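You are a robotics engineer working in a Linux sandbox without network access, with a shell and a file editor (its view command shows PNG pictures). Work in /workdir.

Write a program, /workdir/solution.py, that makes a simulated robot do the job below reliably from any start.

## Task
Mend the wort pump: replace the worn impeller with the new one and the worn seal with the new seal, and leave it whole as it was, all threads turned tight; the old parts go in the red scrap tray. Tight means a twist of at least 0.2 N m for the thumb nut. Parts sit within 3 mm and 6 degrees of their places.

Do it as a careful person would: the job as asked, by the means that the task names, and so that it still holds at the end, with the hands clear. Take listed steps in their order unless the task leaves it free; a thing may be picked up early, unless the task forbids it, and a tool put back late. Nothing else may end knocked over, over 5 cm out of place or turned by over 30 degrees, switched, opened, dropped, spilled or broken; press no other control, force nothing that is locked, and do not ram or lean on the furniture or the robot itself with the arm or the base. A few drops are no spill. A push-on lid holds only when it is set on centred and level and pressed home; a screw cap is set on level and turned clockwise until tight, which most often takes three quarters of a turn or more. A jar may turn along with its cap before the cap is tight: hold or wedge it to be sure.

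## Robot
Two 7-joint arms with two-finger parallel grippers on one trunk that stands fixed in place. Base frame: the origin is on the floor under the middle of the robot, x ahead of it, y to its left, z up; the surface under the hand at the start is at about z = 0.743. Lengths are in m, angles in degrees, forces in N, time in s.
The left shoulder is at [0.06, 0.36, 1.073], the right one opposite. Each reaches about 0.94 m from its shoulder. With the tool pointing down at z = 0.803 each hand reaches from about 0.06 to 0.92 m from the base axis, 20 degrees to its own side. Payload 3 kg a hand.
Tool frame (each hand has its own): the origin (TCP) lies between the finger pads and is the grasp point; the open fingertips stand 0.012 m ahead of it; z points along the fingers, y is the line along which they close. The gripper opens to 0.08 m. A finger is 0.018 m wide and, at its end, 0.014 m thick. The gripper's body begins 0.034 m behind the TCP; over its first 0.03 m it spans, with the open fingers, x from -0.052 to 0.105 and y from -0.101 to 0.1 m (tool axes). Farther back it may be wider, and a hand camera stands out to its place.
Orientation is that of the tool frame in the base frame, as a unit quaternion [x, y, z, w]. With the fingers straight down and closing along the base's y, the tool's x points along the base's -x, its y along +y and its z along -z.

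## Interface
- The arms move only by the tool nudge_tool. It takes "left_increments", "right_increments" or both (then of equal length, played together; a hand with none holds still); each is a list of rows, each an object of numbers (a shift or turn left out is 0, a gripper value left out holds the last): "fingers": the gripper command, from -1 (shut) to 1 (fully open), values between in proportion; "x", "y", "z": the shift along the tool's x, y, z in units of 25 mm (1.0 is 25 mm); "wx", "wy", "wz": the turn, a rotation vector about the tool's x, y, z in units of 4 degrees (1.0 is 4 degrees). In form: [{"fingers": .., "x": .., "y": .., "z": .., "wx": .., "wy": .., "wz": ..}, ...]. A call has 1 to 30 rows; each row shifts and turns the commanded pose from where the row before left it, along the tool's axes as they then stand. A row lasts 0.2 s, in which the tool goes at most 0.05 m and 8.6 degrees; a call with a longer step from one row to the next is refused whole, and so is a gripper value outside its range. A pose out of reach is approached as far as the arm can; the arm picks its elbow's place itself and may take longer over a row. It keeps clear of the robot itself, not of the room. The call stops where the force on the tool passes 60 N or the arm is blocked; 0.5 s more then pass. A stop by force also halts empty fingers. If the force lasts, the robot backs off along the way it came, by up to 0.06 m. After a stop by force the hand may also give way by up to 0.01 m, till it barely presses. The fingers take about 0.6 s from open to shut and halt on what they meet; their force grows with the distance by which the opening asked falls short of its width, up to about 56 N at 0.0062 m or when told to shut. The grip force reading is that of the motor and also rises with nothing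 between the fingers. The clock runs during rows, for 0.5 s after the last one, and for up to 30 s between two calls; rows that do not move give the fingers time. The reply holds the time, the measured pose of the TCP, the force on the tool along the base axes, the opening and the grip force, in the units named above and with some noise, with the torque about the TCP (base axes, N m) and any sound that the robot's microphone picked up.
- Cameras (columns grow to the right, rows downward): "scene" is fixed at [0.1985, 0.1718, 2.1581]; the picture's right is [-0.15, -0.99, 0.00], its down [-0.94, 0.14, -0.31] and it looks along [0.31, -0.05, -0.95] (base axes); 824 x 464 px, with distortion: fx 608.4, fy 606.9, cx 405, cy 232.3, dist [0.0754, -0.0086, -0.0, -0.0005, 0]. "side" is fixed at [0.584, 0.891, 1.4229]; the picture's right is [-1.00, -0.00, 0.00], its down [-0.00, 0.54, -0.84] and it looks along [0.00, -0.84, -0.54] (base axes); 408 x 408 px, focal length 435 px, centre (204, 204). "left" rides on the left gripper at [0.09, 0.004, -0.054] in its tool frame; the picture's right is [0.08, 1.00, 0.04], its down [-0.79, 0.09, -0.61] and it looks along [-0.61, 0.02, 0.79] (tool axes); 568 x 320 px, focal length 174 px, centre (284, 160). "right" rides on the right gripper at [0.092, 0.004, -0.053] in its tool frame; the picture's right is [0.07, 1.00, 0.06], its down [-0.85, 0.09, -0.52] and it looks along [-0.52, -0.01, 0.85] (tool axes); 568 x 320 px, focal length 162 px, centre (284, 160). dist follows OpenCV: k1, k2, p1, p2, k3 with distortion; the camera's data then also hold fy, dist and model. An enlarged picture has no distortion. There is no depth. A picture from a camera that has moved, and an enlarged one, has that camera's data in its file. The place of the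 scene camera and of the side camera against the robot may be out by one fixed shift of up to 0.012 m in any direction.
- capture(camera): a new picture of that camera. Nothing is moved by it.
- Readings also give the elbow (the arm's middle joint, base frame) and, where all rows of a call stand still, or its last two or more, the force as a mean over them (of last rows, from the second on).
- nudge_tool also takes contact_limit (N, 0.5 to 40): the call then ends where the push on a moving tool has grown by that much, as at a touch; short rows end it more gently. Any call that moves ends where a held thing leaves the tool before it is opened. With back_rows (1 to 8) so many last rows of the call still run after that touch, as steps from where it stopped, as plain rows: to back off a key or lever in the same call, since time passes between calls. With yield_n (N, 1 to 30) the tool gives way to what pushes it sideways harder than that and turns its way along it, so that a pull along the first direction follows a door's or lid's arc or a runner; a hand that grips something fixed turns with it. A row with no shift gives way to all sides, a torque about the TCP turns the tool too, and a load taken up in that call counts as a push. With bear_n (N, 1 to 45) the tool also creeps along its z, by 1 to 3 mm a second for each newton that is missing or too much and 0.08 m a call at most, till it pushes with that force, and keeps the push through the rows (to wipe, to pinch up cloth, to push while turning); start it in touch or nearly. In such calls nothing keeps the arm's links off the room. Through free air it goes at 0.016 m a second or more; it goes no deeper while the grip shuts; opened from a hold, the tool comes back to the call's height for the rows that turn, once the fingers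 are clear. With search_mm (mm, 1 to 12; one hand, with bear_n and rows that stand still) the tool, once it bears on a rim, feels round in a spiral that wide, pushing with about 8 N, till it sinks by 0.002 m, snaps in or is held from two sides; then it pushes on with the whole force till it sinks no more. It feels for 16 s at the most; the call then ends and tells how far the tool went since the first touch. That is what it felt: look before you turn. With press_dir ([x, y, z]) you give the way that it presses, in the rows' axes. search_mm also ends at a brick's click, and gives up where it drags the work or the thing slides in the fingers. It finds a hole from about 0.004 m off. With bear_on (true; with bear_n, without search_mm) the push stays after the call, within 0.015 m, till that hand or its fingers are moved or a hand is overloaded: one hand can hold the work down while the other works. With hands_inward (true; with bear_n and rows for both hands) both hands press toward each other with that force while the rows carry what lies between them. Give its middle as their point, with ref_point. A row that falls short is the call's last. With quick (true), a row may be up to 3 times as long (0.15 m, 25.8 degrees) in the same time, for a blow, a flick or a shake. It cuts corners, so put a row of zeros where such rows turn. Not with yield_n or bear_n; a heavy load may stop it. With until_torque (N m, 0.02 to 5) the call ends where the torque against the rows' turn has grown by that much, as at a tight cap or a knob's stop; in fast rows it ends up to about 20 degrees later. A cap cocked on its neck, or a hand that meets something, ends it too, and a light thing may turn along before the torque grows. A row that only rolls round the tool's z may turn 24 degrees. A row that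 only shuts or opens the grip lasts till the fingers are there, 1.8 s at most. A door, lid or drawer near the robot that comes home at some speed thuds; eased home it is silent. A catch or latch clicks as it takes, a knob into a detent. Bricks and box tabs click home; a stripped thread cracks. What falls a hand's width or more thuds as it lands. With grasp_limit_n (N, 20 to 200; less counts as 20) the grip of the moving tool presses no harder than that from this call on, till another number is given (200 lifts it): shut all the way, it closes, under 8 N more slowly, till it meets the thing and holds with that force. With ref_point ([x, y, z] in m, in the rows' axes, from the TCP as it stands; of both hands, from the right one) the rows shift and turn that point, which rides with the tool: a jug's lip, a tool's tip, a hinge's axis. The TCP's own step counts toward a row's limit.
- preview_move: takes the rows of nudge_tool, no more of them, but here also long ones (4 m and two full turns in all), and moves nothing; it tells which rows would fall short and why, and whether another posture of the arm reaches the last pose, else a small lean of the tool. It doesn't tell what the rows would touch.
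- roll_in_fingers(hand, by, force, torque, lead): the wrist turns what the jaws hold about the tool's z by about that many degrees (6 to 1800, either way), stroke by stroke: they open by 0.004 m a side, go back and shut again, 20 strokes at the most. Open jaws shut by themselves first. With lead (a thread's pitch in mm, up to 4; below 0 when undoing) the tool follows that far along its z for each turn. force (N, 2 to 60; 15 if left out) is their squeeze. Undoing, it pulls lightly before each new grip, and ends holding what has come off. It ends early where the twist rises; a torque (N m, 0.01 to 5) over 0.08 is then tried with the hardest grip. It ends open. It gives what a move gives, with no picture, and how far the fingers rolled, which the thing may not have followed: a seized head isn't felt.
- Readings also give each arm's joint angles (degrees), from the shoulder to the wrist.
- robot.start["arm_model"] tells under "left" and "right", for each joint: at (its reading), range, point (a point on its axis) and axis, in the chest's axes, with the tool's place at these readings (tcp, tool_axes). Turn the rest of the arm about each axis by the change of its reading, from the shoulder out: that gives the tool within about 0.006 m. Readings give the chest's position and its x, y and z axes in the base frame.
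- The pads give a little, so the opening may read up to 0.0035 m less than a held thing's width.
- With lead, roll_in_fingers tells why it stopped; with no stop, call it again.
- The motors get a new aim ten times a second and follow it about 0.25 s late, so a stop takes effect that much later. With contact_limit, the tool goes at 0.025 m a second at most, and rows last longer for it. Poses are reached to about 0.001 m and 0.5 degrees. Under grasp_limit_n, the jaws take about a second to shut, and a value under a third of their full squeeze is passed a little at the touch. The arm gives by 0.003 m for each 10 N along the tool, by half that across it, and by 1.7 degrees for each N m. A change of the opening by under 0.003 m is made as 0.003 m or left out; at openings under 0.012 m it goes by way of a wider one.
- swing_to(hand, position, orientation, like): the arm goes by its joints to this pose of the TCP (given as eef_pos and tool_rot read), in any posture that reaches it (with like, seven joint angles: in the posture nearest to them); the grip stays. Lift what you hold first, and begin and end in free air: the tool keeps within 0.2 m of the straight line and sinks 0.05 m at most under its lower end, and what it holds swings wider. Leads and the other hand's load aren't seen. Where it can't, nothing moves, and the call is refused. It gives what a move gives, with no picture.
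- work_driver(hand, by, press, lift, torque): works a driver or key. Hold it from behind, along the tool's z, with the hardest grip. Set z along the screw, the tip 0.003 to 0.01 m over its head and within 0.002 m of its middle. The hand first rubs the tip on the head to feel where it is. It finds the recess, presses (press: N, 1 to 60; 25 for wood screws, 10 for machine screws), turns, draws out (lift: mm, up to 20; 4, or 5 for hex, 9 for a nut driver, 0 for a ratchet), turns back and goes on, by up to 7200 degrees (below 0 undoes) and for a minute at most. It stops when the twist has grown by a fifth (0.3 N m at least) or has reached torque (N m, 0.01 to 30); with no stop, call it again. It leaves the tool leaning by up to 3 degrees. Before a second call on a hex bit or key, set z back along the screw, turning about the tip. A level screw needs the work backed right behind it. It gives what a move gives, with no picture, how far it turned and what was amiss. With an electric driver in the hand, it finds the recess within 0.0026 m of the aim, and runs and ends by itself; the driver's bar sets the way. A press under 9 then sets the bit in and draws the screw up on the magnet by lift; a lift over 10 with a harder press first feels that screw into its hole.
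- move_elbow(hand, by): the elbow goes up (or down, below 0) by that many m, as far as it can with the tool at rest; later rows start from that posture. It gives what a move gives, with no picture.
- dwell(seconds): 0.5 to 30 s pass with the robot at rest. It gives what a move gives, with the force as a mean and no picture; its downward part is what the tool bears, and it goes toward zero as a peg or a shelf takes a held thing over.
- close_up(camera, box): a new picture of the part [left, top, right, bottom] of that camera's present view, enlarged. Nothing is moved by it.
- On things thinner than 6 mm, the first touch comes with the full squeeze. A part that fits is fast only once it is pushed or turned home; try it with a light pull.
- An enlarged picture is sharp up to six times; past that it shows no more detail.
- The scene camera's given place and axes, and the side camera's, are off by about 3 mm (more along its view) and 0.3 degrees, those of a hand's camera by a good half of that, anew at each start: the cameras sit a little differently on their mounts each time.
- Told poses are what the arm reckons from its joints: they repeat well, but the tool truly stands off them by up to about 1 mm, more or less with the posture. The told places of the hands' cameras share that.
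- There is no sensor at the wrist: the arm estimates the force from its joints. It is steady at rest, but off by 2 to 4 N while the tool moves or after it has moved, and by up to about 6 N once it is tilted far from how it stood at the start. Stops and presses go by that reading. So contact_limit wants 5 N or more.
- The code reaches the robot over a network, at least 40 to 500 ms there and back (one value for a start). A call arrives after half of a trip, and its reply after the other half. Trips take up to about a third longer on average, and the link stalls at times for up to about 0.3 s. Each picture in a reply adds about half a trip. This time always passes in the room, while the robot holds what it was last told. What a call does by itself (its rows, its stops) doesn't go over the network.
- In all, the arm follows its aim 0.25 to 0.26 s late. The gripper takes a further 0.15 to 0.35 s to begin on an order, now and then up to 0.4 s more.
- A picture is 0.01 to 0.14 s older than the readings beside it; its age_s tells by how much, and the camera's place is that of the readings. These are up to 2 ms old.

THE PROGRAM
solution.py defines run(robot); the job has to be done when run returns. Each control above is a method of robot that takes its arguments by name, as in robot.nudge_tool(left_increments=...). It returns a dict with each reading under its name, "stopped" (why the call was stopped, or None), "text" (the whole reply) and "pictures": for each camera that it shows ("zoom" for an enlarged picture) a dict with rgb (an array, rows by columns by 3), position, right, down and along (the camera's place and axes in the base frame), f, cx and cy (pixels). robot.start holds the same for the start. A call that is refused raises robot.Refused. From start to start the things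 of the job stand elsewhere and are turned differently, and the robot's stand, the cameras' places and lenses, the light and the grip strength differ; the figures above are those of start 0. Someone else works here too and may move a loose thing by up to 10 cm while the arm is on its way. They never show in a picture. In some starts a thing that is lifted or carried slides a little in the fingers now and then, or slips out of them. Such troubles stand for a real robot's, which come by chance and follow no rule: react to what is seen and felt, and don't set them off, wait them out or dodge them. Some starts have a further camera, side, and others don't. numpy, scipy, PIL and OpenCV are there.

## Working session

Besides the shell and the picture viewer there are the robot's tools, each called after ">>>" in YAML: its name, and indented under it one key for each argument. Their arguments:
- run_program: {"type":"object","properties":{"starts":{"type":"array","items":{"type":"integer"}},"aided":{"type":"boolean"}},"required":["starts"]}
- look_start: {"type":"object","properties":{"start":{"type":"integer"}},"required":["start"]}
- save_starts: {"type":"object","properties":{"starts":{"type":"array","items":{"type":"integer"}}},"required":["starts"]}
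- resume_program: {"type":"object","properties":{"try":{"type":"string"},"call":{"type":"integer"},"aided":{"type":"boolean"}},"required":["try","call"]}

Start 0 reads:
clock: 0.0
left_eef_pos: [0.532, 0.4212, 1.1517]
left_tool_rot: [0.0, 1.0, 0.0, 0.0]
left_ft_force: [0.0, 0.0, 0.0]
left_torque: [0.0, 0.0, 0.0]
left_width: 0.0802
left_gripper_force: 0.1
left_joint angles: [-6.6, -15.1, -0.8, 123.2, -0.2, 71.9, -7.2]
left_elbow: [0.057, 0.361, 1.4]
right_eef_pos: [0.5148, -0.1149, 1.1924]
right_tool_rot: [0.001, 1.0, 0.0, 0.0]
right_ft_force: [0.0, 0.0, 0.0]
right_torque: [0.0, 0.0, 0.0]
right_width: 0.0802
right_gripper_force: 0.1
right_joint angles: [22.8, -8.3, 5.1, 110.1, 0.8, 78.2, 27.8]
right_elbow: [0.09, -0.3391, 1.3981]
chest position: [-0.0001, 0.0001, 1.073]
chest axes: [[1.0, -0.0003, 0.0], [0.0003, 1.0, 0.0], [0.0, 0.0, 1.0]]
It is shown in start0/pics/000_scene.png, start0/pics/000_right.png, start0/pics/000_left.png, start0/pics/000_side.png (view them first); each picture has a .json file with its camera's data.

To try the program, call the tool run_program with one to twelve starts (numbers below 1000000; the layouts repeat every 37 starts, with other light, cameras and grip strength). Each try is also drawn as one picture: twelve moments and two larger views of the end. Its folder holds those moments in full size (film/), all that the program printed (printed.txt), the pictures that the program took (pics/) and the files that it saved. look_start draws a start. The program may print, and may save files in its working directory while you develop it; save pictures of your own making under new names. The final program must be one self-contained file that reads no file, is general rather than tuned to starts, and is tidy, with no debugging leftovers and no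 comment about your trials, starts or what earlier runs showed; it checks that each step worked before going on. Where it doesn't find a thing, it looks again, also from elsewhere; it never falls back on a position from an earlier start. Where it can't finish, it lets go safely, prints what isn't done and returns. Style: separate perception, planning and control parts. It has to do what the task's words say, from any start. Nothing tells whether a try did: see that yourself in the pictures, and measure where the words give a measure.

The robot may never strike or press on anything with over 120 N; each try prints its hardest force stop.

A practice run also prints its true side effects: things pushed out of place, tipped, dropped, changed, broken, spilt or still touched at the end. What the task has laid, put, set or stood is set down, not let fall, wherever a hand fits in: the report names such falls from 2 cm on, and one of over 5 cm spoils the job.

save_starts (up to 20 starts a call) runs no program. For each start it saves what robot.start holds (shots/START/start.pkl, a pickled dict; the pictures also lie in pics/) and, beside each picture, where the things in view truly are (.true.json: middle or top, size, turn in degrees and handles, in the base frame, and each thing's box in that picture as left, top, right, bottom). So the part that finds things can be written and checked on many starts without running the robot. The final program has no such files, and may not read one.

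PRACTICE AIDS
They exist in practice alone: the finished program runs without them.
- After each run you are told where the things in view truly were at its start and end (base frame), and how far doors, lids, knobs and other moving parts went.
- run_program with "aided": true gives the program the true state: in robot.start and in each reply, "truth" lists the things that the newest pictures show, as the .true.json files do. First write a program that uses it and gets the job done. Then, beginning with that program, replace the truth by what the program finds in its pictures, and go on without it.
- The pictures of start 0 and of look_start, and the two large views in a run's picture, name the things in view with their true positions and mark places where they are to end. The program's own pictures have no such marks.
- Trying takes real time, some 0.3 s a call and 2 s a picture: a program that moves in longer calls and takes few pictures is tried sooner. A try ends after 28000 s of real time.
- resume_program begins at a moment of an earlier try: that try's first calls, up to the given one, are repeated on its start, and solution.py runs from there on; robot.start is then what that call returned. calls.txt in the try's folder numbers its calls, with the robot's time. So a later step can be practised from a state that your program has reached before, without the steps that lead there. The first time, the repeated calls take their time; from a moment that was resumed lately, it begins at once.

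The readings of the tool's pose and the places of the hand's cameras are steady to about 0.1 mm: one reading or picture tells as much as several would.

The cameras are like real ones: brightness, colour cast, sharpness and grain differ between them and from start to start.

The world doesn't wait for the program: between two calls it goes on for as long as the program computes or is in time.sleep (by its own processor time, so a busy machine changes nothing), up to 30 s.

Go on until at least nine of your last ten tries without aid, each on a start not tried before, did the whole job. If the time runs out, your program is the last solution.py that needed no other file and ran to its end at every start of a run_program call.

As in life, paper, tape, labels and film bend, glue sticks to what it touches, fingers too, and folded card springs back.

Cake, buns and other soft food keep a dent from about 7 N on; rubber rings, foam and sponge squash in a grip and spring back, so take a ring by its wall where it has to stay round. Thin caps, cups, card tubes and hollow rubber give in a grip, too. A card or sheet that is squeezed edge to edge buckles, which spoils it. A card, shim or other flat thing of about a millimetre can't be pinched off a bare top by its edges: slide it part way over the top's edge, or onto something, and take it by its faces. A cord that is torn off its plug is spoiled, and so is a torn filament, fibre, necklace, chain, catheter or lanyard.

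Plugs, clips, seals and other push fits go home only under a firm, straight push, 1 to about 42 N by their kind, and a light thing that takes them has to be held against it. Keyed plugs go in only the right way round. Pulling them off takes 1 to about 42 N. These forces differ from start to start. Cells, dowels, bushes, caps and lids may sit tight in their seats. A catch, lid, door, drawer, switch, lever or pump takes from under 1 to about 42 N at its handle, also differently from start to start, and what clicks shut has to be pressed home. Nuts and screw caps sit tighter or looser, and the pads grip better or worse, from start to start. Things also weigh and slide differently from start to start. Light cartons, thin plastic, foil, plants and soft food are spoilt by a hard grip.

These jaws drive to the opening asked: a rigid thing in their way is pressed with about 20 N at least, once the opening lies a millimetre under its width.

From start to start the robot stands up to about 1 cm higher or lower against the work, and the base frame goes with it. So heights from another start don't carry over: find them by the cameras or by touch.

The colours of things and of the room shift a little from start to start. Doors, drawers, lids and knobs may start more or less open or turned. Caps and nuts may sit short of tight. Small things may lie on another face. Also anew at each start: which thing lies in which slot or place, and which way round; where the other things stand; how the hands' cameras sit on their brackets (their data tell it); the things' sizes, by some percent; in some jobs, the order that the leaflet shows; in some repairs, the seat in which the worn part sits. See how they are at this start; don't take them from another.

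```bash
cd /workdir; ls -laR . | head -50; cat start0/pics/*.json; nproc; free -g; python3 -c "import cv2,scipy,numpy;print(cv2.__version__,scipy.__version__,numpy.__version__)"
```

```text
.:
total 16
drwxr-xr-x  4 agent agent 4096 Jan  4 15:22 .
drwxr-xr-x 22 root  root  4096 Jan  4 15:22 ..
drwxr-xr-x  2 agent agent 4096 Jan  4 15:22 pics
drwxr-xr-x  3 agent agent 4096 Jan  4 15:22 start0

./pics:
total 8
drwxr-xr-x 2 agent agent 4096 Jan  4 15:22 .
drwxr-xr-x 4 agent agent 4096 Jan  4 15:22 ..

./start0:
total 12
drwxr-xr-x 3 agent agent 4096 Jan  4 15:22 .
drwxr-xr-x 4 agent agent 4096 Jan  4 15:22 ..
drwxr-xr-x 2 agent agent 4096 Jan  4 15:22 pics

./start0/pics:
total 1184
drwxr-xr-x 2 agent agent   4096 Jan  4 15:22 .
drwxr-xr-x 3 agent agent   4096 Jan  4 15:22 ..
-rw-r--r-- 1 agent agent    197 Jan  1  1970 000_left.json
-rw-r--r-- 1 agent agent 281731 Jan  1  1970 000_left.png
-rw-r--r-- 1 agent agent    200 Jan  1  1970 000_right.json
-rw-r--r-- 1 agent agent 240879 Jan  1  1970 000_right.png
-rw-r--r-- 1 agent agent    276 Jan  1  1970 000_scene.json
-rw-r--r-- 1 agent agent 430825 Jan  1  1970 000_scene.png
-rw-r--r-- 1 agent agent    193 Jan  1  1970 000_side.json
-rw-r--r-- 1 agent agent 228027 Jan  1  1970 000_side.png
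{"position": [0.443, 0.4248, 1.2059], "right": [-0.0846, 0.9955, -0.0425], "down": [0.7861, 0.0929, 0.611], "along": [0.6123, 0.0183, -0.7904], "f": 173.9, "cx": 284.0, "cy": 160.0, "age_s": 0.075}{"position": [0.4233, -0.1103, 1.2464], "right": [-0.0686, 0.996, -0.0579], "down": [0.8519, 0.0886, 0.5161], "along": [0.5192, -0.0138, -0.8545], "f": 161.9, "cx": 284.0, "cy": 160.0, "age_s": 0.092}{"position": [0.1985, 0.1718, 2.1581], "right": [-0.1492, -0.9888, 0.0], "down": [-0.9388, 0.1416, -0.3141], "along": [0.3106, -0.0469, -0.9494], "f": 608.4, "cx": 405.0, "cy": 232.3, "fy": 606.9, "dist": [0.0754, -0.0086, -0.0, -0.0005, 0], "model": "radial", "age_s": 0.087}{"position": [0.584, 0.891, 1.4229], "right": [-1.0, -0.0047, 0.0], "down": [-0.0026, 0.5449, -0.8385], "along": [0.004, -0.8385, -0.5449], "f": 434.9, "cx": 204.0, "cy": 204.0, "age_s": 0.071}2
               total        used        free      shared  buff/cache   available
Mem:               3           0           3           0           0           3
Swap:              0           0           0
4.12.0 1.16.1 2.3.5
```

View /workdir/start0/pics/000_scene.png

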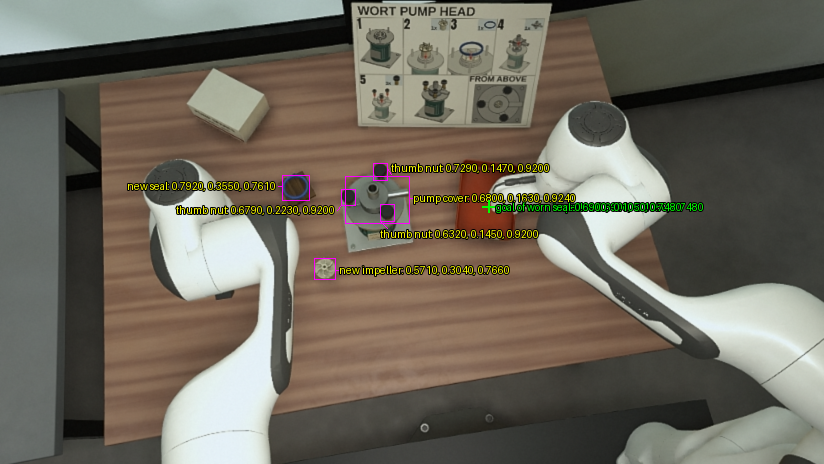

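View /workdir/start0/pics/000_right.png

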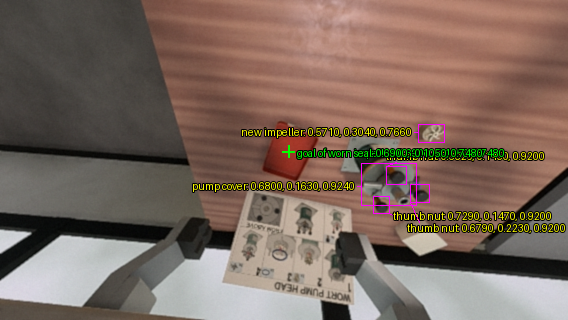

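View /workdir/start0/pics/000_left.png

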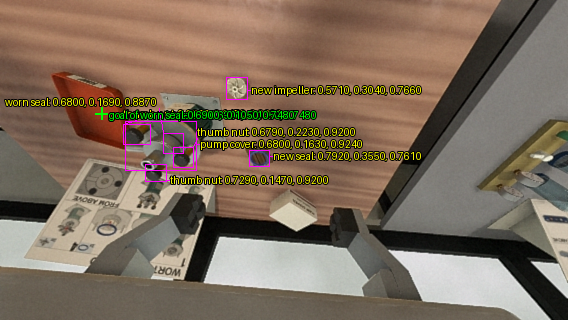

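View /workdir/start0/pics/000_side.png

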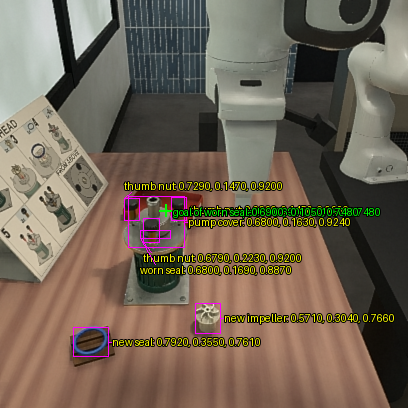

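>>> save_starts:
  starts: [0,1,2,3,4,5,6,7,8,9,10,11,12,13,14,15,16,17,18,19]

```text
shots/0: start.pkl, pics/000_scene.true.json, pics/000_right.true.json, pics/000_left.true.json, pics/000_side.true.json
shots/1: start.pkl, pics/000_scene.true.json, pics/000_right.true.json, pics/000_left.true.json, pics/000_side.true.json
shots/2: start.pkl, pics/000_scene.true.json, pics/000_right.true.json, pics/000_left.true.json, pics/000_side.true.json
shots/3: start.pkl, pics/000_scene.true.json, pics/000_right.true.json, pics/000_left.true.json, pics/000_side.true.json
shots/4: start.pkl, pics/000_scene.true.json, pics/000_right.true.json, pics/000_left.true.json, pics/000_side.true.json
shots/5: start.pkl, pics/000_scene.true.json, pics/000_right.true.json, pics/000_left.true.json, pics/000_side.true.json
shots/6: start.pkl, pics/000_scene.true.json, pics/000_right.true.json, pics/000_left.true.json, pics/000_side.true.json
shots/7: start.pkl, pics/000_scene.true.json, pics/000_right.true.json, pics/000_left.true.json, pics/000_side.true.json
shots/8: start.pkl, pics/000_scene.true.json, pics/000_right.true.json, pics/000_left.true.json, pics/000_side.true.json
shots/9: start.pkl, pics/000_scene.true.json, pics/000_right.true.json, pics/000_left.true.json, pics/000_side.true.json
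shots/10: start.pkl, pics/000_scene.true.json, pics/000_right.true.json, pics/000_left.true.json, pics/000_side.true.json
shots/11: start.pkl, pics/000_scene.true.json, pics/000_right.true.json, pics/000_left.true.json, pics/000_side.true.json
shots/12: start.pkl, pics/000_scene.true.json, pics/000_right.true.json, pics/000_left.true.json, pics/000_side.true.json
shots/13: start.pkl, pics/000_scene.true.json, pics/000_right.true.json, pics/000_left.true.json, pics/000_side.true.json
shots/14: start.pkl, pics/000_scene.true.json, pics/000_right.true.json, pics/000_left.true.json, pics/000_side.true.json
shots/15: start.pkl, pics/000_scene.true.json, pics/000_right.true.json, pics/000_left.true.json, pics/000_side.true.json
shots/16: start.pkl, pics/000_scene.true.json, pics/000_right.true.json, pics/000_left.true.json, pics/000_side.true.json
shots/17: start.pkl, pics/000_scene.true.json, pics/000_right.true.json, pics/000_left.true.json, pics/000_side.true.json
shots/18: start.pkl, pics/000_scene.true.json, pics/000_right.true.json, pics/000_left.true.json, pics/000_side.true.json
shots/19: start.pkl, pics/000_scene.true.json, pics/000_right.true.json, pics/000_left.true.json, pics/000_side.true.json
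```

>>> save_starts:
  starts: [20,21,22,23,24,25,26,27,28,29,30,31,32,33,34,35,36]

```text
shots/20: start.pkl, pics/000_scene.true.json, pics/000_right.true.json, pics/000_left.true.json, pics/000_side.true.json
shots/21: start.pkl, pics/000_scene.true.json, pics/000_right.true.json, pics/000_left.true.json, pics/000_side.true.json
shots/22: start.pkl, pics/000_scene.true.json, pics/000_right.true.json, pics/000_left.true.json, pics/000_side.true.json
shots/23: start.pkl, pics/000_scene.true.json, pics/000_right.true.json, pics/000_left.true.json, pics/000_side.true.json
shots/24: start.pkl, pics/000_scene.true.json, pics/000_right.true.json, pics/000_left.true.json, pics/000_side.true.json
shots/25: start.pkl, pics/000_scene.true.json, pics/000_right.true.json, pics/000_left.true.json, pics/000_side.true.json
shots/26: start.pkl, pics/000_scene.true.json, pics/000_right.true.json, pics/000_left.true.json, pics/000_side.true.json
shots/27: start.pkl, pics/000_scene.true.json, pics/000_right.true.json, pics/000_left.true.json, pics/000_side.true.json
shots/28: start.pkl, pics/000_scene.true.json, pics/000_right.true.json, pics/000_left.true.json, pics/000_side.true.json
shots/29: start.pkl, pics/000_scene.true.json, pics/000_right.true.json, pics/000_left.true.json, pics/000_side.true.json
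shots/30: start.pkl, pics/000_scene.true.json, pics/000_right.true.json, pics/000_left.true.json, pics/000_side.true.json
shots/31: start.pkl, pics/000_scene.true.json, pics/000_right.true.json, pics/000_left.true.json, pics/000_side.true.json
shots/32: start.pkl, pics/000_scene.true.json, pics/000_right.true.json, pics/000_left.true.json, pics/000_side.true.json
shots/33: start.pkl, pics/000_scene.true.json, pics/000_right.true.json, pics/000_left.true.json, pics/000_side.true.json
shots/34: start.pkl, pics/000_scene.true.json, pics/000_right.true.json, pics/000_left.true.json, pics/000_side.true.json
shots/35: start.pkl, pics/000_scene.true.json, pics/000_right.true.json, pics/000_left.true.json, pics/000_side.true.json
shots/36: start.pkl, pics/000_scene.true.json, pics/000_right.true.json, pics/000_left.true.json, pics/000_side.true.json
```

```bash
cd /workdir; ls shots/0 shots/0/pics; cat shots/0/pics/000_scene.true.json; echo; cat shots/0/pics/000_left.true.json; python3 -c "
import pickle
d=pickle.load(open('shots/0/start.pkl','rb'))
for k,v in d.items():
    if k=='pictures':
        for c,p in v.items(): print(c,{a:(b if a!='rgb' else b.shape) for a,b in p.items()})
    else: print(k,v)
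"
```

```text
shots/0:
pics
start.pkl

shots/0/pics:
000_left.json
000_left.png
000_left.true.json
000_right.json
000_right.png
000_right.true.json
000_scene.json
000_scene.png
000_scene.true.json
000_side.json
000_side.png
000_side.true.json
{"time_s": 0.0, "things": [{"name": "new impeller", "centre": [0.571, 0.304, 0.766], "size": [0.048, 0.048, 0.045], "yaw": 157.0, "tilt": 0, "foot_top_z": [0.743, 0.789], "box": [314, 258, 335, 279]}, {"name": "new seal", "centre": [0.792, 0.355, 0.761], "size": [0.063, 0.063, 0.005], "yaw": -165.0, "tilt": 0, "foot_top_z": [0.759, 0.764], "box": [282, 175, 309, 200]}, {"name": "pump cover", "centre": [0.68, 0.163, 0.924], "size": [0.14, 0.118, 0.07], "yaw": -89.0, "tilt": 0, "foot_top_z": [0.889, 0.959], "box": [345, 176, 409, 223]}, {"name": "thumb nut", "centre": [0.729, 0.147, 0.92], "size": [0.029, 0.029, 0.043], "yaw": 138.0, "tilt": 0, "foot_top_z": [0.898, 0.942], "box": [373, 163, 387, 180]}, {"name": "thumb nut", "centre": [0.679, 0.223, 0.92], "size": [0.029, 0.029, 0.043], "yaw": -109.0, "tilt": 0, "foot_top_z": [0.899, 0.942], "box": [341, 189, 355, 205]}, {"name": "thumb nut", "centre": [0.632, 0.145, 0.92], "size": [0.029, 0.029, 0.043], "yaw": 109.0, "tilt": 0, "foot_top_z": [0.898, 0.941], "box": [380, 204, 394, 221]}, {"name": "worn seal", "centre": [0.68, 0.169, 0.887], "size": [0.063, 0.063, 0.005], "yaw": -89.0, "tilt": 0, "foot_top_z": [0.884, 0.889]}, {"name": "scrap tray", "top": [0.69, -0.105, 0.748], "size": [0.133, 0.185], "yaw": -106.0}]}
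{"time_s": 0.0, "things": [{"name": "new impeller", "centre": [0.571, 0.304, 0.766], "size": [0.048, 0.048, 0.045], "yaw": 157.0, "tilt": 0, "foot_top_z": [0.743, 0.789], "box": [226, 77, 247, 99]}, {"name": "new seal", "centre": [0.792, 0.355, 0.761], "size": [0.063, 0.063, 0.005], "yaw": -165.0, "tilt": 0, "foot_top_z": [0.759, 0.764], "box": [249, 150, 269, 166]}, {"name": "pump cover", "centre": [0.68, 0.163, 0.924], "size": [0.14, 0.118, 0.07], "yaw": -89.0, "tilt": 0, "foot_top_z": [0.889, 0.959], "box": [125, 121, 196, 170]}, {"name": "thumb nut", "centre": [0.729, 0.147, 0.92], "size": [0.029, 0.029, 0.043], "yaw": 138.0, "tilt": 0, "foot_top_z": [0.898, 0.942], "box": [145, 164, 166, 181]}, {"name": "thumb nut", "centre": [0.679, 0.223, 0.92], "size": [0.029, 0.029, 0.043], "yaw": -109.0, "tilt": 0, "foot_top_z": [0.899, 0.942], "box": [173, 147, 193, 167]}, {"name": "thumb nut", "centre": [0.632, 0.145, 0.92], "size": [0.029, 0.029, 0.043], "yaw": 109.0, "tilt": 0, "foot_top_z": [0.898, 0.941], "box": [123, 124, 150, 144]}, {"name": "worn seal", "centre": [0.68, 0.169, 0.887], "size": [0.063, 0.063, 0.005], "yaw": -89.0, "tilt": 0, "foot_top_z": [0.884, 0.889], "box": [163, 133, 183, 153]}, {"name": "scrap tray", "top": [0.69, -0.105, 0.748], "size": [0.133, 0.185], "yaw": -106.0}]}stopped None
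text clock: 0.0
left_eef_pos: [0.532, 0.4212, 1.1517]
left_tool_rot: [0.0, 1.0, 0.0, 0.0]
left_ft_force: [0.0, 0.0, 0.0]
left_torque: [0.0, 0.0, 0.0]
left_width: 0.0802
left_gripper_force: 0.1
left_joint angles: [-6.6, -15.1, -0.8, 123.2, -0.2, 71.9, -7.2]
left_elbow: [0.057, 0.361, 1.4]
right_eef_pos: [0.5148, -0.1149, 1.1924]
right_tool_rot: [0.001, 1.0, 0.0, 0.0]
right_ft_force: [0.0, 0.0, 0.0]
right_torque: [0.0, 0.0, 0.0]
right_width: 0.0802
right_gripper_force: 0.1
right_joint angles: [22.8, -8.3, 5.1, 110.1, 0.8, 78.2, 27.8]
right_elbow: [0.09, -0.3391, 1.3981]
chest position: [-0.0001, 0.0001, 1.073]
chest axes: [[1.0, -0.0003, 0.0], [0.0003, 1.0, 0.0], [0.0, 0.0, 1.0]]
clock 0.0
left_eef_pos [0.532, 0.4212, 1.1517]
left_tool_rot [0.0, 1.0, 0.0, 0.0]
left_ft_force [0.0, 0.0, 0.0]
left_torque [0.0, 0.0, 0.0]
left_width 0.0802
left_gripper_force 0.1
left_joint angles [-6.6, -15.1, -0.8, 123.2, -0.2, 71.9, -7.2]
left_elbow [0.057, 0.361, 1.4]
right_eef_pos [0.5148, -0.1149, 1.1924]
right_tool_rot [0.001, 1.0, 0.0, 0.0]
right_ft_force [0.0, 0.0, 0.0]
right_torque [0.0, 0.0, 0.0]
right_width 0.0802
right_gripper_force 0.1
right_joint angles [22.8, -8.3, 5.1, 110.1, 0.8, 78.2, 27.8]
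right_elbow [0.09, -0.3391, 1.3981]
chest position [-0.0001, 0.0001, 1.073]
chest axes [[1.0, -0.0003, 0.0], [0.0003, 1.0, 0.0], [0.0, 0.0, 1.0]]
scene {'position': array([0.1985, 0.1718, 2.1581]), 'right': array([-0.1492, -0.9888,  0.    ]), 'down': array([-0.9388,  0.1416, -0.3141]), 'along': array([ 0.3106, -0.0469, -0.9494]), 'f': 608.4, 'cx': 405.0, 'cy': 232.3, 'fy': 606.9, 'dist': array([ 0.0754, -0.0086, -0.    , -0.0005,  0.    ]), 'model': 'radial', 'age_s': 0.087, 'rgb': (464, 824, 3)}
right {'position': array([ 0.4233, -0.1103,  1.2464]), 'right': array([-0.0686,  0.996 , -0.0579]), 'down': array([0.8519, 0.0886, 0.5161]), 'along': array([ 0.5192, -0.0138, -0.8545]), 'f': 161.9, 'cx': 284.0, 'cy': 160.0, 'age_s': 0.092, 'rgb': (320, 568, 3)}
left {'position': array([0.443 , 0.4248, 1.2059]), 'right': array([-0.0846,  0.9955, -0.0425]), 'down': array([0.7861, 0.0929, 0.611 ]), 'along': array([ 0.6123,  0.0183, -0.7904]), 'f': 173.9, 'cx': 284.0, 'cy': 160.0, 'age_s': 0.075, 'rgb': (320, 568, 3)}
side {'position': array([0.584 , 0.891 , 1.4229]), 'right': array([-1.    , -0.0047,  0.    ]), 'down': array([-0.0026,  0.5449, -0.8385]), 'along': array([ 0.004 , -0.8385, -0.5449]), 'f': 434.9, 'cx': 204.0, 'cy': 204.0, 'age_s': 0.071, 'rgb': (408, 408, 3)}
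arm_model {'left': {'at': [-6.57, -15.1, -0.78, 123.22, -0.19, 71.9, -7.25], 'range': [[-164.0, 164.0], [-99.0, 99.0], [-164.0, 164.0], [6.0, 174.0], [-164.0, 164.0], [-33.0, 179.0], [-209.0, 119.0]], 'point': [[0.06, 0.36, 0.0], [0.06, 0.36, 0.0], [-0.0218, 0.3506, 0.3051], [0.0572, 0.3608, 0.3266], [0.4446, 0.4104, 0.2856], [0.4446, 0.4104, 0.2856], [0.5319, 0.4215, 0.1786]], 'axis': [[0.0, 0.0, -1.0], [-0.1144, 0.9934, 0.0], [0.2589, 0.0298, -0.9655], [-0.1274, 0.9918, -0.0035], [-0.9428, -0.12, 0.3109], [-0.1264, 0.992, -0.0003], [0.0002, 0.0004, 1.0]], 'slides': [False, False, False, False, False, False, False], 'tcp': [0.5319, 0.4215, 0.0786], 'tool_axes': [[-1.0, -0.0002, 0.0002], [-0.0002, 1.0, -0.0004], [-0.0002, -0.0004, -1.0]]}, 'right': {'at': [22.84, -8.31, 5.1, 110.11, 0.76, 78.18, 27.78], 'range': [[-164.0, 164.0], [-99.0, 99.0], [-164.0, 164.0], [6.0, 174.0], [-164.0, 164.0], [-33.0, 179.0], [-209.0, 119.0]], 'point': [[0.06, -0.36, 0.0], [0.06, -0.36, 0.0], [0.0179, -0.3777, 0.3127], [0.09, -0.3394, 0.3246], [0.4371, -0.1557, 0.3266], [0.4371, -0.1557, 0.3266], [0.515, -0.1147, 0.2195]], 'axis': [[0.0, 0.0, 1.0], [-0.3882, 0.9216, 0.0], [-0.1331, -0.0561, 0.9895], [-0.4677, 0.8838, -0.0128], [0.8663, 0.4555, -0.205], [-0.4653, 0.8851, 0.0002], [-0.0003, 0.0001, -1.0]], 'slides': [False, False, False, False, False, False, False], 'tcp': [0.515, -0.1147, 0.1195], 'tool_axes': [[-1.0, 0.0008, 0.0003], [0.0008, 1.0, 0.0001], [-0.0003, 0.0001, -1.0]]}}
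```

```bash
cd /workdir; mkdir -p dev view; cat > dev/summ.py <<'E'
import pickle,json,numpy as np
for s in range(37):
    d=pickle.load(open(f'shots/{s}/start.pkl','rb'))
    t=json.load(open(f'shots/{s}/pics/000_scene.true.json'))['things']
    print('==',s,list(d['pictures']),d['left_eef_pos'],d['right_eef_pos'],d['chest position'],[ (c,round(p['f'])) for c,p in d['pictures'].items()], d['pictures']['scene']['position'])
    for x in t:
        print('   ',x['name'],x.get('centre',x.get('top')),x['size'],x['yaw'],x.get('tilt'),x.get('foot_top_z'))
E
python3 dev/summ.py | head -130
```

```text
== 0 ['scene', 'right', 'left', 'side'] [0.532, 0.4212, 1.1517] [0.5148, -0.1149, 1.1924] [-0.0001, 0.0001, 1.073] [('scene', 608), ('right', 162), ('left', 174), ('side', 435)] [0.1985 0.1718 2.1581]
    new impeller [0.571, 0.304, 0.766] [0.048, 0.048, 0.045] 157.0 0 [0.743, 0.789]
    new seal [0.792, 0.355, 0.761] [0.063, 0.063, 0.005] -165.0 0 [0.759, 0.764]
    pump cover [0.68, 0.163, 0.924] [0.14, 0.118, 0.07] -89.0 0 [0.889, 0.959]
    thumb nut [0.729, 0.147, 0.92] [0.029, 0.029, 0.043] 138.0 0 [0.898, 0.942]
    thumb nut [0.679, 0.223, 0.92] [0.029, 0.029, 0.043] -109.0 0 [0.899, 0.942]
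    thumb nut [0.632, 0.145, 0.92] [0.029, 0.029, 0.043] 109.0 0 [0.898, 0.941]
    worn seal [0.68, 0.169, 0.887] [0.063, 0.063, 0.005] -89.0 0 [0.884, 0.889]
    scrap tray [0.69, -0.105, 0.748] [0.133, 0.185] -106.0 None None
== 1 ['scene', 'right', 'left', 'side'] [0.504, 0.3977, 1.1468] [0.5781, -0.0594, 1.2057] [-0.0001, 0.0001, 1.073] [('scene', 639), ('right', 187), ('left', 193), ('side', 560)] [0.3424 0.1161 1.7872]
    new impeller [0.561, 0.274, 0.758] [0.042, 0.042, 0.04] -103.0 0 [0.738, 0.778]
    new seal [0.65, 0.441, 0.758] [0.056, 0.056, 0.005] 137.0 0 [0.755, 0.76]
    pump cover [0.638, 0.159, 0.898] [0.124, 0.104, 0.062] -92.0 0 [0.867, 0.929]
    thumb nut [0.681, 0.143, 0.894] [0.025, 0.025, 0.038] -92.0 0 [0.875, 0.913]
    thumb nut [0.64, 0.212, 0.894] [0.025, 0.025, 0.038] -92.0 0 [0.875, 0.913]
    thumb nut [0.594, 0.146, 0.894] [0.025, 0.025, 0.038] -92.0 0 [0.875, 0.913]
    scrap tray [0.618, -0.066, 0.742] [0.125, 0.209] -91.0 None None
    seal rest [0.649, 0.444, 0.747] [0.072, 0.082, 0.017] -133.0 0 [0.738, 0.755]
== 2 ['scene', 'right', 'left', 'side'] [0.4173, 0.3923, 1.1734] [0.4818, -0.0575, 1.1671] [-0.0, -0.0001, 1.0729] [('scene', 646), ('right', 182), ('left', 193), ('side', 560)] [0.3476 0.0308 1.8245]
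    new impeller [0.586, 0.45, 0.759] [0.042, 0.042, 0.04] -157.0 0 [0.739, 0.779]
    new seal [0.72, 0.415, 0.757] [0.056, 0.056, 0.005] -4.0 0 [0.755, 0.759]
    pump cover [0.673, 0.241, 0.899] [0.124, 0.104, 0.062] -84.0 0 [0.868, 0.93]
    thumb nut [0.718, 0.23, 0.895] [0.025, 0.025, 0.038] -84.0 0 [0.876, 0.914]
    thumb nut [0.668, 0.294, 0.895] [0.025, 0.025, 0.038] -84.0 0 [0.876, 0.914]
    thumb nut [0.632, 0.222, 0.895] [0.025, 0.025, 0.038] -84.0 0 [0.876, 0.914]
    scrap tray [0.787, -0.171, 0.743] [0.123, 0.184] -66.0 None None
== 3 ['scene', 'right', 'left', 'side'] [0.4817, 0.478, 1.2154] [0.4854, -0.0038, 1.2093] [-0.0002, -0.0002, 1.0728] [('scene', 524), ('right', 167), ('left', 182), ('side', 560)] [0.3791 0.2393 1.801 ]
    new impeller [0.599, 0.396, 0.756] [0.046, 0.046, 0.044] 146.0 0 [0.733, 0.778]
    new seal [0.711, 0.476, 0.752] [0.061, 0.061, 0.005] -1.0 0 [0.749, 0.754]
    pump cover [0.619, 0.258, 0.91] [0.137, 0.115, 0.068] -87.0 0 [0.875, 0.944]
    thumb nut [0.668, 0.244, 0.905] [0.028, 0.028, 0.042] -87.0 0 [0.884, 0.926]
    thumb nut [0.616, 0.316, 0.905] [0.028, 0.028, 0.042] -87.0 0 [0.884, 0.926]
    thumb nut [0.573, 0.238, 0.906] [0.028, 0.028, 0.042] -106.0 0 [0.885, 0.927]
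    worn impeller [0.619, 0.263, 0.872] [0.046, 0.046, 0.044] -87.0 0 [0.85, 0.894]
    scrap tray [0.665, -0.026, 0.738] [0.124, 0.201] -98.0 None None
== 4 ['scene', 'right', 'left', 'side'] [0.6136, 0.3134, 1.1541] [0.5315, -0.1981, 1.1797] [-0.0, 0.0001, 1.073] [('scene', 646), ('right', 163), ('left', 200), ('side', 560)] [ 0.5418 -0.0777  1.8196]
    new impeller [0.696, 0.104, 0.753] [0.044, 0.044, 0.042] -17.0 0 [0.732, 0.774]
    new seal [0.833, 0.164, 0.749] [0.059, 0.059, 0.005] 18.0 0 [0.747, 0.752]
    pump cover [0.767, -0.008, 0.9] [0.13, 0.109, 0.065] -100.0 0 [0.868, 0.932]
    thumb nut [0.809, -0.031, 0.896] [0.027, 0.027, 0.04] -100.0 0 [0.875, 0.916]
    thumb nut [0.777, 0.047, 0.895] [0.027, 0.027, 0.04] -100.0 0 [0.875, 0.916]
    thumb nut [0.72, -0.016, 0.896] [0.027, 0.027, 0.04] -100.0 0 [0.875, 0.916]
    worn impeller [0.768, -0.003, 0.864] [0.044, 0.044, 0.042] -100.0 0 [0.843, 0.885]
    worn seal [0.768, -0.003, 0.865] [0.059, 0.059, 0.005] -100.0 0 [0.863, 0.868]
    scrap tray [0.638, -0.239, 0.736] [0.116, 0.199] -108.0 None None
== 5 ['scene', 'right', 'left', 'side'] [0.4812, 0.3174, 1.2221] [0.5431, -0.0808, 1.1398] [-0.0, 0.0001, 1.0729] [('scene', 532), ('right', 202), ('left', 172), ('side', 382)] [ 0.4668 -0.0766  1.8317]
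    new impeller [0.617, 0.228, 0.764] [0.043, 0.043, 0.041] -118.0 0 [0.743, 0.785]
    new seal [0.778, 0.384, 0.762] [0.057, 0.057, 0.005] 174.0 0 [0.759, 0.764]
    pump cover [0.738, 0.169, 0.908] [0.128, 0.107, 0.064] -81.0 0 [0.876, 0.94]
    thumb nut [0.785, 0.161, 0.904] [0.026, 0.026, 0.04] -81.0 0 [0.884, 0.923]
    thumb nut [0.729, 0.223, 0.904] [0.026, 0.026, 0.04] -81.0 0 [0.884, 0.923]
    thumb nut [0.697, 0.147, 0.905] [0.026, 0.026, 0.04] 171.0 0 [0.886, 0.925]
    worn seal [0.737, 0.174, 0.874] [0.057, 0.057, 0.005] -81.0 0 [0.871, 0.876]
    scrap tray [0.738, -0.207, 0.747] [0.132, 0.206] -70.0 None None
== 6 ['scene', 'right', 'left', 'side'] [0.4709, 0.4142, 1.1838] [0.6118, -0.035, 1.1747] [-0.0001, -0.0001, 1.0728] [('scene', 627), ('right', 175), ('left', 184), ('side', 435)] [ 0.3394 -0.1944  2.1857]
    new impeller [0.558, 0.401, 0.766] [0.045, 0.045, 0.043] 172.0 0 [0.744, 0.788]
    new seal [0.776, 0.47, 0.763] [0.06, 0.06, 0.005] 144.0 0 [0.761, 0.766]
    pump cover [0.692, 0.23, 0.917] [0.133, 0.112, 0.066] -84.0 0 [0.883, 0.95]
    thumb nut [0.74, 0.219, 0.912] [0.027, 0.027, 0.041] -84.0 0 [0.891, 0.933]
    thumb nut [0.687, 0.287, 0.914] [0.027, 0.027, 0.041] -33.0 0 [0.893, 0.935]
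    thumb nut [0.647, 0.21, 0.912] [0.027, 0.027, 0.041] 120.0 0 [0.892, 0.933]
    scrap tray [0.723, -0.129, 0.748] [0.115, 0.204] -98.0 None None
    red scrap tray [0.723, -0.129, 0.759] [0.12, 0.211, 0.028] -98.0 0 [0.744, 0.773]
== 7 ['scene', 'right', 'left', 'side'] [0.3727, 0.4191, 1.1409] [0.4855, 0.0052, 1.1824] [0.0001, 0.0, 1.0729] [('scene', 607), ('right', 167), ('left', 196), ('side', 428)] [0.5171 0.2248 1.9051]
    new impeller [0.692, 0.468, 0.769] [0.047, 0.047, 0.045] -141.0 0 [0.746, 0.791]
    new seal [0.807, 0.518, 0.765] [0.062, 0.062, 0.005] -174.0 0 [0.762, 0.767]
    pump cover [0.672, 0.318, 0.924] [0.138, 0.116, 0.069] -75.0 0 [0.89, 0.959]
    thumb nut [0.723, 0.314, 0.92] [0.028, 0.028, 0.043] -75.0 0 [0.898, 0.941]
    thumb nut [0.657, 0.375, 0.921] [0.028, 0.028, 0.043] 12.0 0 [0.9, 0.942]
    thumb nut [0.63, 0.29, 0.92] [0.028, 0.028, 0.043] -75.0 0 [0.898, 0.941]
    worn impeller [0.671, 0.324, 0.886] [0.047, 0.047, 0.045] -75.0 0 [0.864, 0.909]
    worn seal [0.671, 0.324, 0.887] [0.062, 0.062, 0.005] -75.0 0 [0.885, 0.89]
    scrap tray [0.661, 0.004, 0.75] [0.116, 0.19] -27.0 None None
== 8 ['scene', 'right', 'left', 'side'] [0.4906, 0.2959, 1.1083] [0.5701, -0.1228, 1.1822] [0.0, -0.0002, 1.0731] [('scene', 492), ('right', 181), ('left', 204), ('side', 389)] [0.7854 0.3025 1.815 ]
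    new impeller [0.73, 0.115, 0.756] [0.043, 0.043, 0.041] 72.0 0 [0.736, 0.777]
    new seal [0.702, 0.464, 0.754] [0.057, 0.057, 0.005] 45.0 0 [0.752, 0.756]
    pump cover [0.7, 0.257, 0.898] [0.126, 0.106, 0.063] -77.0 0 [0.867, 0.93]
    thumb nut [0.747, 0.253, 0.894] [0.026, 0.026, 0.039] -77.0 0 [0.874, 0.913]
    thumb nut [0.688, 0.31, 0.895] [0.026, 0.026, 0.039] 10.0 0 [0.876, 0.915]
    thumb nut [0.661, 0.233, 0.894] [0.026, 0.026, 0.039] -77.0 0 [0.874, 0.913]
    worn impeller [0.699, 0.263, 0.864] [0.043, 0.043, 0.041] -77.0 0 [0.843, 0.884]
    worn seal [0.699, 0.263, 0.865] [0.057, 0.057, 0.005] -77.0 0 [0.862, 0.867]
    scrap tray [0.814, -0.061, 0.74] [0.13, 0.204] -74.0 None None
== 9 ['scene', 'right', 'left', 'side'] [0.4724, 0.3244, 1.2112] [0.5998, -0.0851, 1.2006] [0.0001, 0.0001, 1.0731] [('scene', 537), ('right', 168), ('left', 173), ('side', 359)] [0.4663 0.1364 1.8435]
    new impeller [0.586, 0.344, 0.765] [0.044, 0.044, 0.042] 58.0 0 [0.744, 0.786]
    new seal [0.657, 0.455, 0.762] [0.058, 0.058, 0.005] -16.0 0 [0.76, 0.765]
    pump cover [0.717, 0.198, 0.911] [0.129, 0.109, 0.064] -81.0 0 [0.879, 0.943]
    thumb nut [0.764, 0.19, 0.908] [0.026, 0.026, 0.04] 119.0 0 [0.888, 0.928]
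    thumb nut [0.708, 0.252, 0.908] [0.026, 0.026, 0.04] -68.0 0 [0.888, 0.928]
    thumb nut [0.675, 0.175, 0.907] [0.026, 0.026, 0.04] -131.0 0 [0.887, 0.927]
    scrap tray [0.699, -0.106, 0.748] [0.129, 0.208] -86.0 None None
== 10 ['scene', 'right', 'left', 'side'] [0.4444, 0.4188, 1.1309] [0.5421, -0.0084, 1.2063] [0.0, -0.0, 1.0731] [('scene', 621), ('right', 170), ('left', 191), ('side', 400)] [0.3789 0.3045 1.7818]
    new impeller [0.592, 0.402, 0.764] [0.042, 0.042, 0.04] 68.0 0 [0.744, 0.784]
    new seal [0.744, 0.394, 0.763] [0.055, 0.055, 0.005] 40.0 0 [0.761, 0.765]
    pump cover [0.677, 0.252, 0.903] [0.123, 0.104, 0.061] -79.0 0 [0.872, 0.934]
    thumb nut [0.722, 0.246, 0.9] [0.025, 0.025, 0.038] -131.0 0 [0.881, 0.919]
    thumb nut [0.667, 0.303, 0.9] [0.025, 0.025, 0.038] 88.0 0 [0.881, 0.919]
    thumb nut [0.638, 0.229, 0.899] [0.025, 0.025, 0.038] 154.0 0 [0.88, 0.918]
    scrap tray [0.634, -0.067, 0.748] [0.116, 0.186] -96.0 None None
== 11 ['scene', 'right', 'left', 'side'] [0.45, 0.4254, 1.1491] [0.5558, -0.0611, 1.2023] [0.0001, -0.0, 1.0731] [('scene', 508), ('right', 167), ('left', 191), ('side', 440)] [0.3873 0.1837 1.8898]
    new impeller [0.483, 0.27, 0.771] [0.046, 0.046, 0.044] -92.0 0 [0.749, 0.793]
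    new seal [0.709, 0.482, 0.767] [0.061, 0.061, 0.005] -13.0 0 [0.764, 0.769]
    pump cover [0.663, 0.264, 0.924] [0.136, 0.114, 0.068] -80.0 0 [0.89, 0.957]
    thumb nut [0.713, 0.256, 0.919] [0.028, 0.028, 0.042] -80.0 0 [0.898, 0.94]
    thumb nut [0.653, 0.321, 0.919] [0.028, 0.028, 0.042] -80.0 0 [0.898, 0.94]
    thumb nut [0.62, 0.239, 0.919] [0.028, 0.028, 0.042] -80.0 0 [0.898, 0.94]
    worn seal [0.662, 0.269, 0.887] [0.061, 0.061, 0.005] -80.0 0 [0.885, 0.89]
    scrap tray [0.715, -0.053, 0.753] [0.12, 0.182] -113.0 None None
== 12 ['scene', 'right', 'left', 'side'] [0.4768, 0.2371, 1.1887] [0.5354, -0.2001, 1.1371] [0.0001, 0.0001, 1.073] [('scene', 558), ('right', 176), ('left', 173), ('side', 560)] [0.4896 0.2509 1.8384]
    new impeller [0.597, 0.234, 0.768] [0.042, 0.042, 0.04] 130.0 0 [0.748, 0.788]
    new seal [0.74, 0.234, 0.768] [0.056, 0.056, 0.005] 167.0 0 [0.765, 0.77]
    pump cover [0.673, 0.011, 0.908] [0.124, 0.104, 0.062] -95.0 0 [0.877, 0.939]
    thumb nut [0.714, -0.008, 0.905] [0.025, 0.025, 0.038] 23.0 0 [0.886, 0.924]
    thumb nut [0.678, 0.063, 0.904] [0.025, 0.025, 0.038] -95.0 0 [0.885, 0.923]
    thumb nut [0.628, 0.0, 0.904] [0.025, 0.025, 0.038] 92.0 0 [0.885, 0.923]
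    scrap tray [0.657, -0.369, 0.752] [0.117, 0.197] -47.0 None None
    red scrap tray [0.657, -0.369, 0.764] [0.123, 0.203, 0.032] -47.0 0 [0.748, 0.78]
== 13 ['scene', 'right', 'left', 'side'] [0.6167, 0.25, 1.1228] [0.5117, -0.2058, 1.1553] [0.0002, 0.0001, 1.0729] [('scene', 633), ('right', 186), ('left', 201), ('side', 560)] [ 0.1941 -0.3481  2.2073]
    new impeller [0.446, 0.072, 0.755] [0.047, 0.047, 0.045] 152.0 0 [0.733, 0.778]
    new seal [0.813, 0.231, 0.751] [0.063, 0.063, 0.005] 0.0 0 [0.748, 0.754]
    pump cover [0.624, 0.06, 0.912] [0.139, 0.117, 0.069] -89.0 0 [0.878, 0.947]
    thumb nut [0.673, 0.044, 0.908] [0.028, 0.028, 0.043] 48.0 0 [0.887, 0.93]
    thumb nut [0.623, 0.12, 0.908] [0.028, 0.028, 0.043] -89.0 0 [0.886, 0.929]
    thumb nut [0.576, 0.042, 0.908] [0.028, 0.028, 0.043] 140.0 0 [0.887, 0.93]
    worn seal [0.624, 0.066, 0.875] [0.063, 0.063, 0.005] -89.0 0 [0.872, 0.878]
    scrap tray [0.625, -0.291, 0.737] [0.121, 0.184] -95.0 None None
    seal rest [0.812, 0.23, 0.741] [0.068, 0.074, 0.016] -89.0 0 [0.733, 0.748]
    red scrap tray [0.625, -0.291, 0.749] [0.127, 0.189, 0.032] -95.0 0 [0.733, 0.765]
== 14 ['scene', 'right', 'left', 'side'] [0.6419, 0.2182, 1.2073] [0.5643, -0.373, 1.2104] [0.0, -0.0001, 1.073] [('scene', 521), ('right', 174), ('left', 195), ('side', 560)] [ 0.3972 -0.0258  1.8606]
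    new impeller [0.707, 0.132, 0.764] [0.046, 0.046, 0.044] 2.0 0 [0.742, 0.786]Traceback (most recent call last):
  File "/workdir/dev/summ.py", line 7, in <module>
    print('   ',x['name'],x.get('centre',x.get('top')),x['size'],x['yaw'],x.get('tilt'),x.get('foot_top_z'))
    ~~~~~^^^^^^^^^^^^^^^^^^^^^^^^^^^^^^^^^^^^^^^^^^^^^^^^^^^^^^^^^^^^^^^^^^^^^^^^^^^^^^^^^^^^^^^^^^^^^^^^^^^
BrokenPipeError: [Errno 32] Broken pipe
```

```bash
cd /workdir; cat > dev/mont.py <<'E'
import pickle,cv2,numpy as np
for k in range(0,37,9):
    ims=[]
    for s in range(k,min(k+9,37)):
        d=pickle.load(open(f'shots/{s}/start.pkl','rb'))
        im=d['pictures']['scene']['rgb'][:,:,::-1].copy()
        im=cv2.resize(im,(824,464))[:400,80:740].copy()
        cv2.putText(im,str(s),(5,25),0,1,(0,255,255),2)
        ims.append(im)
    while len(ims)<9: ims.append(ims[0]*0)
    cv2.imwrite(f'view/scenes{k//9}.png',np.vstack([np.hstack(ims[i:i+3]) for i in (0,3,6)]))
E
python3 dev/mont.py
```

```text
(no output)
```

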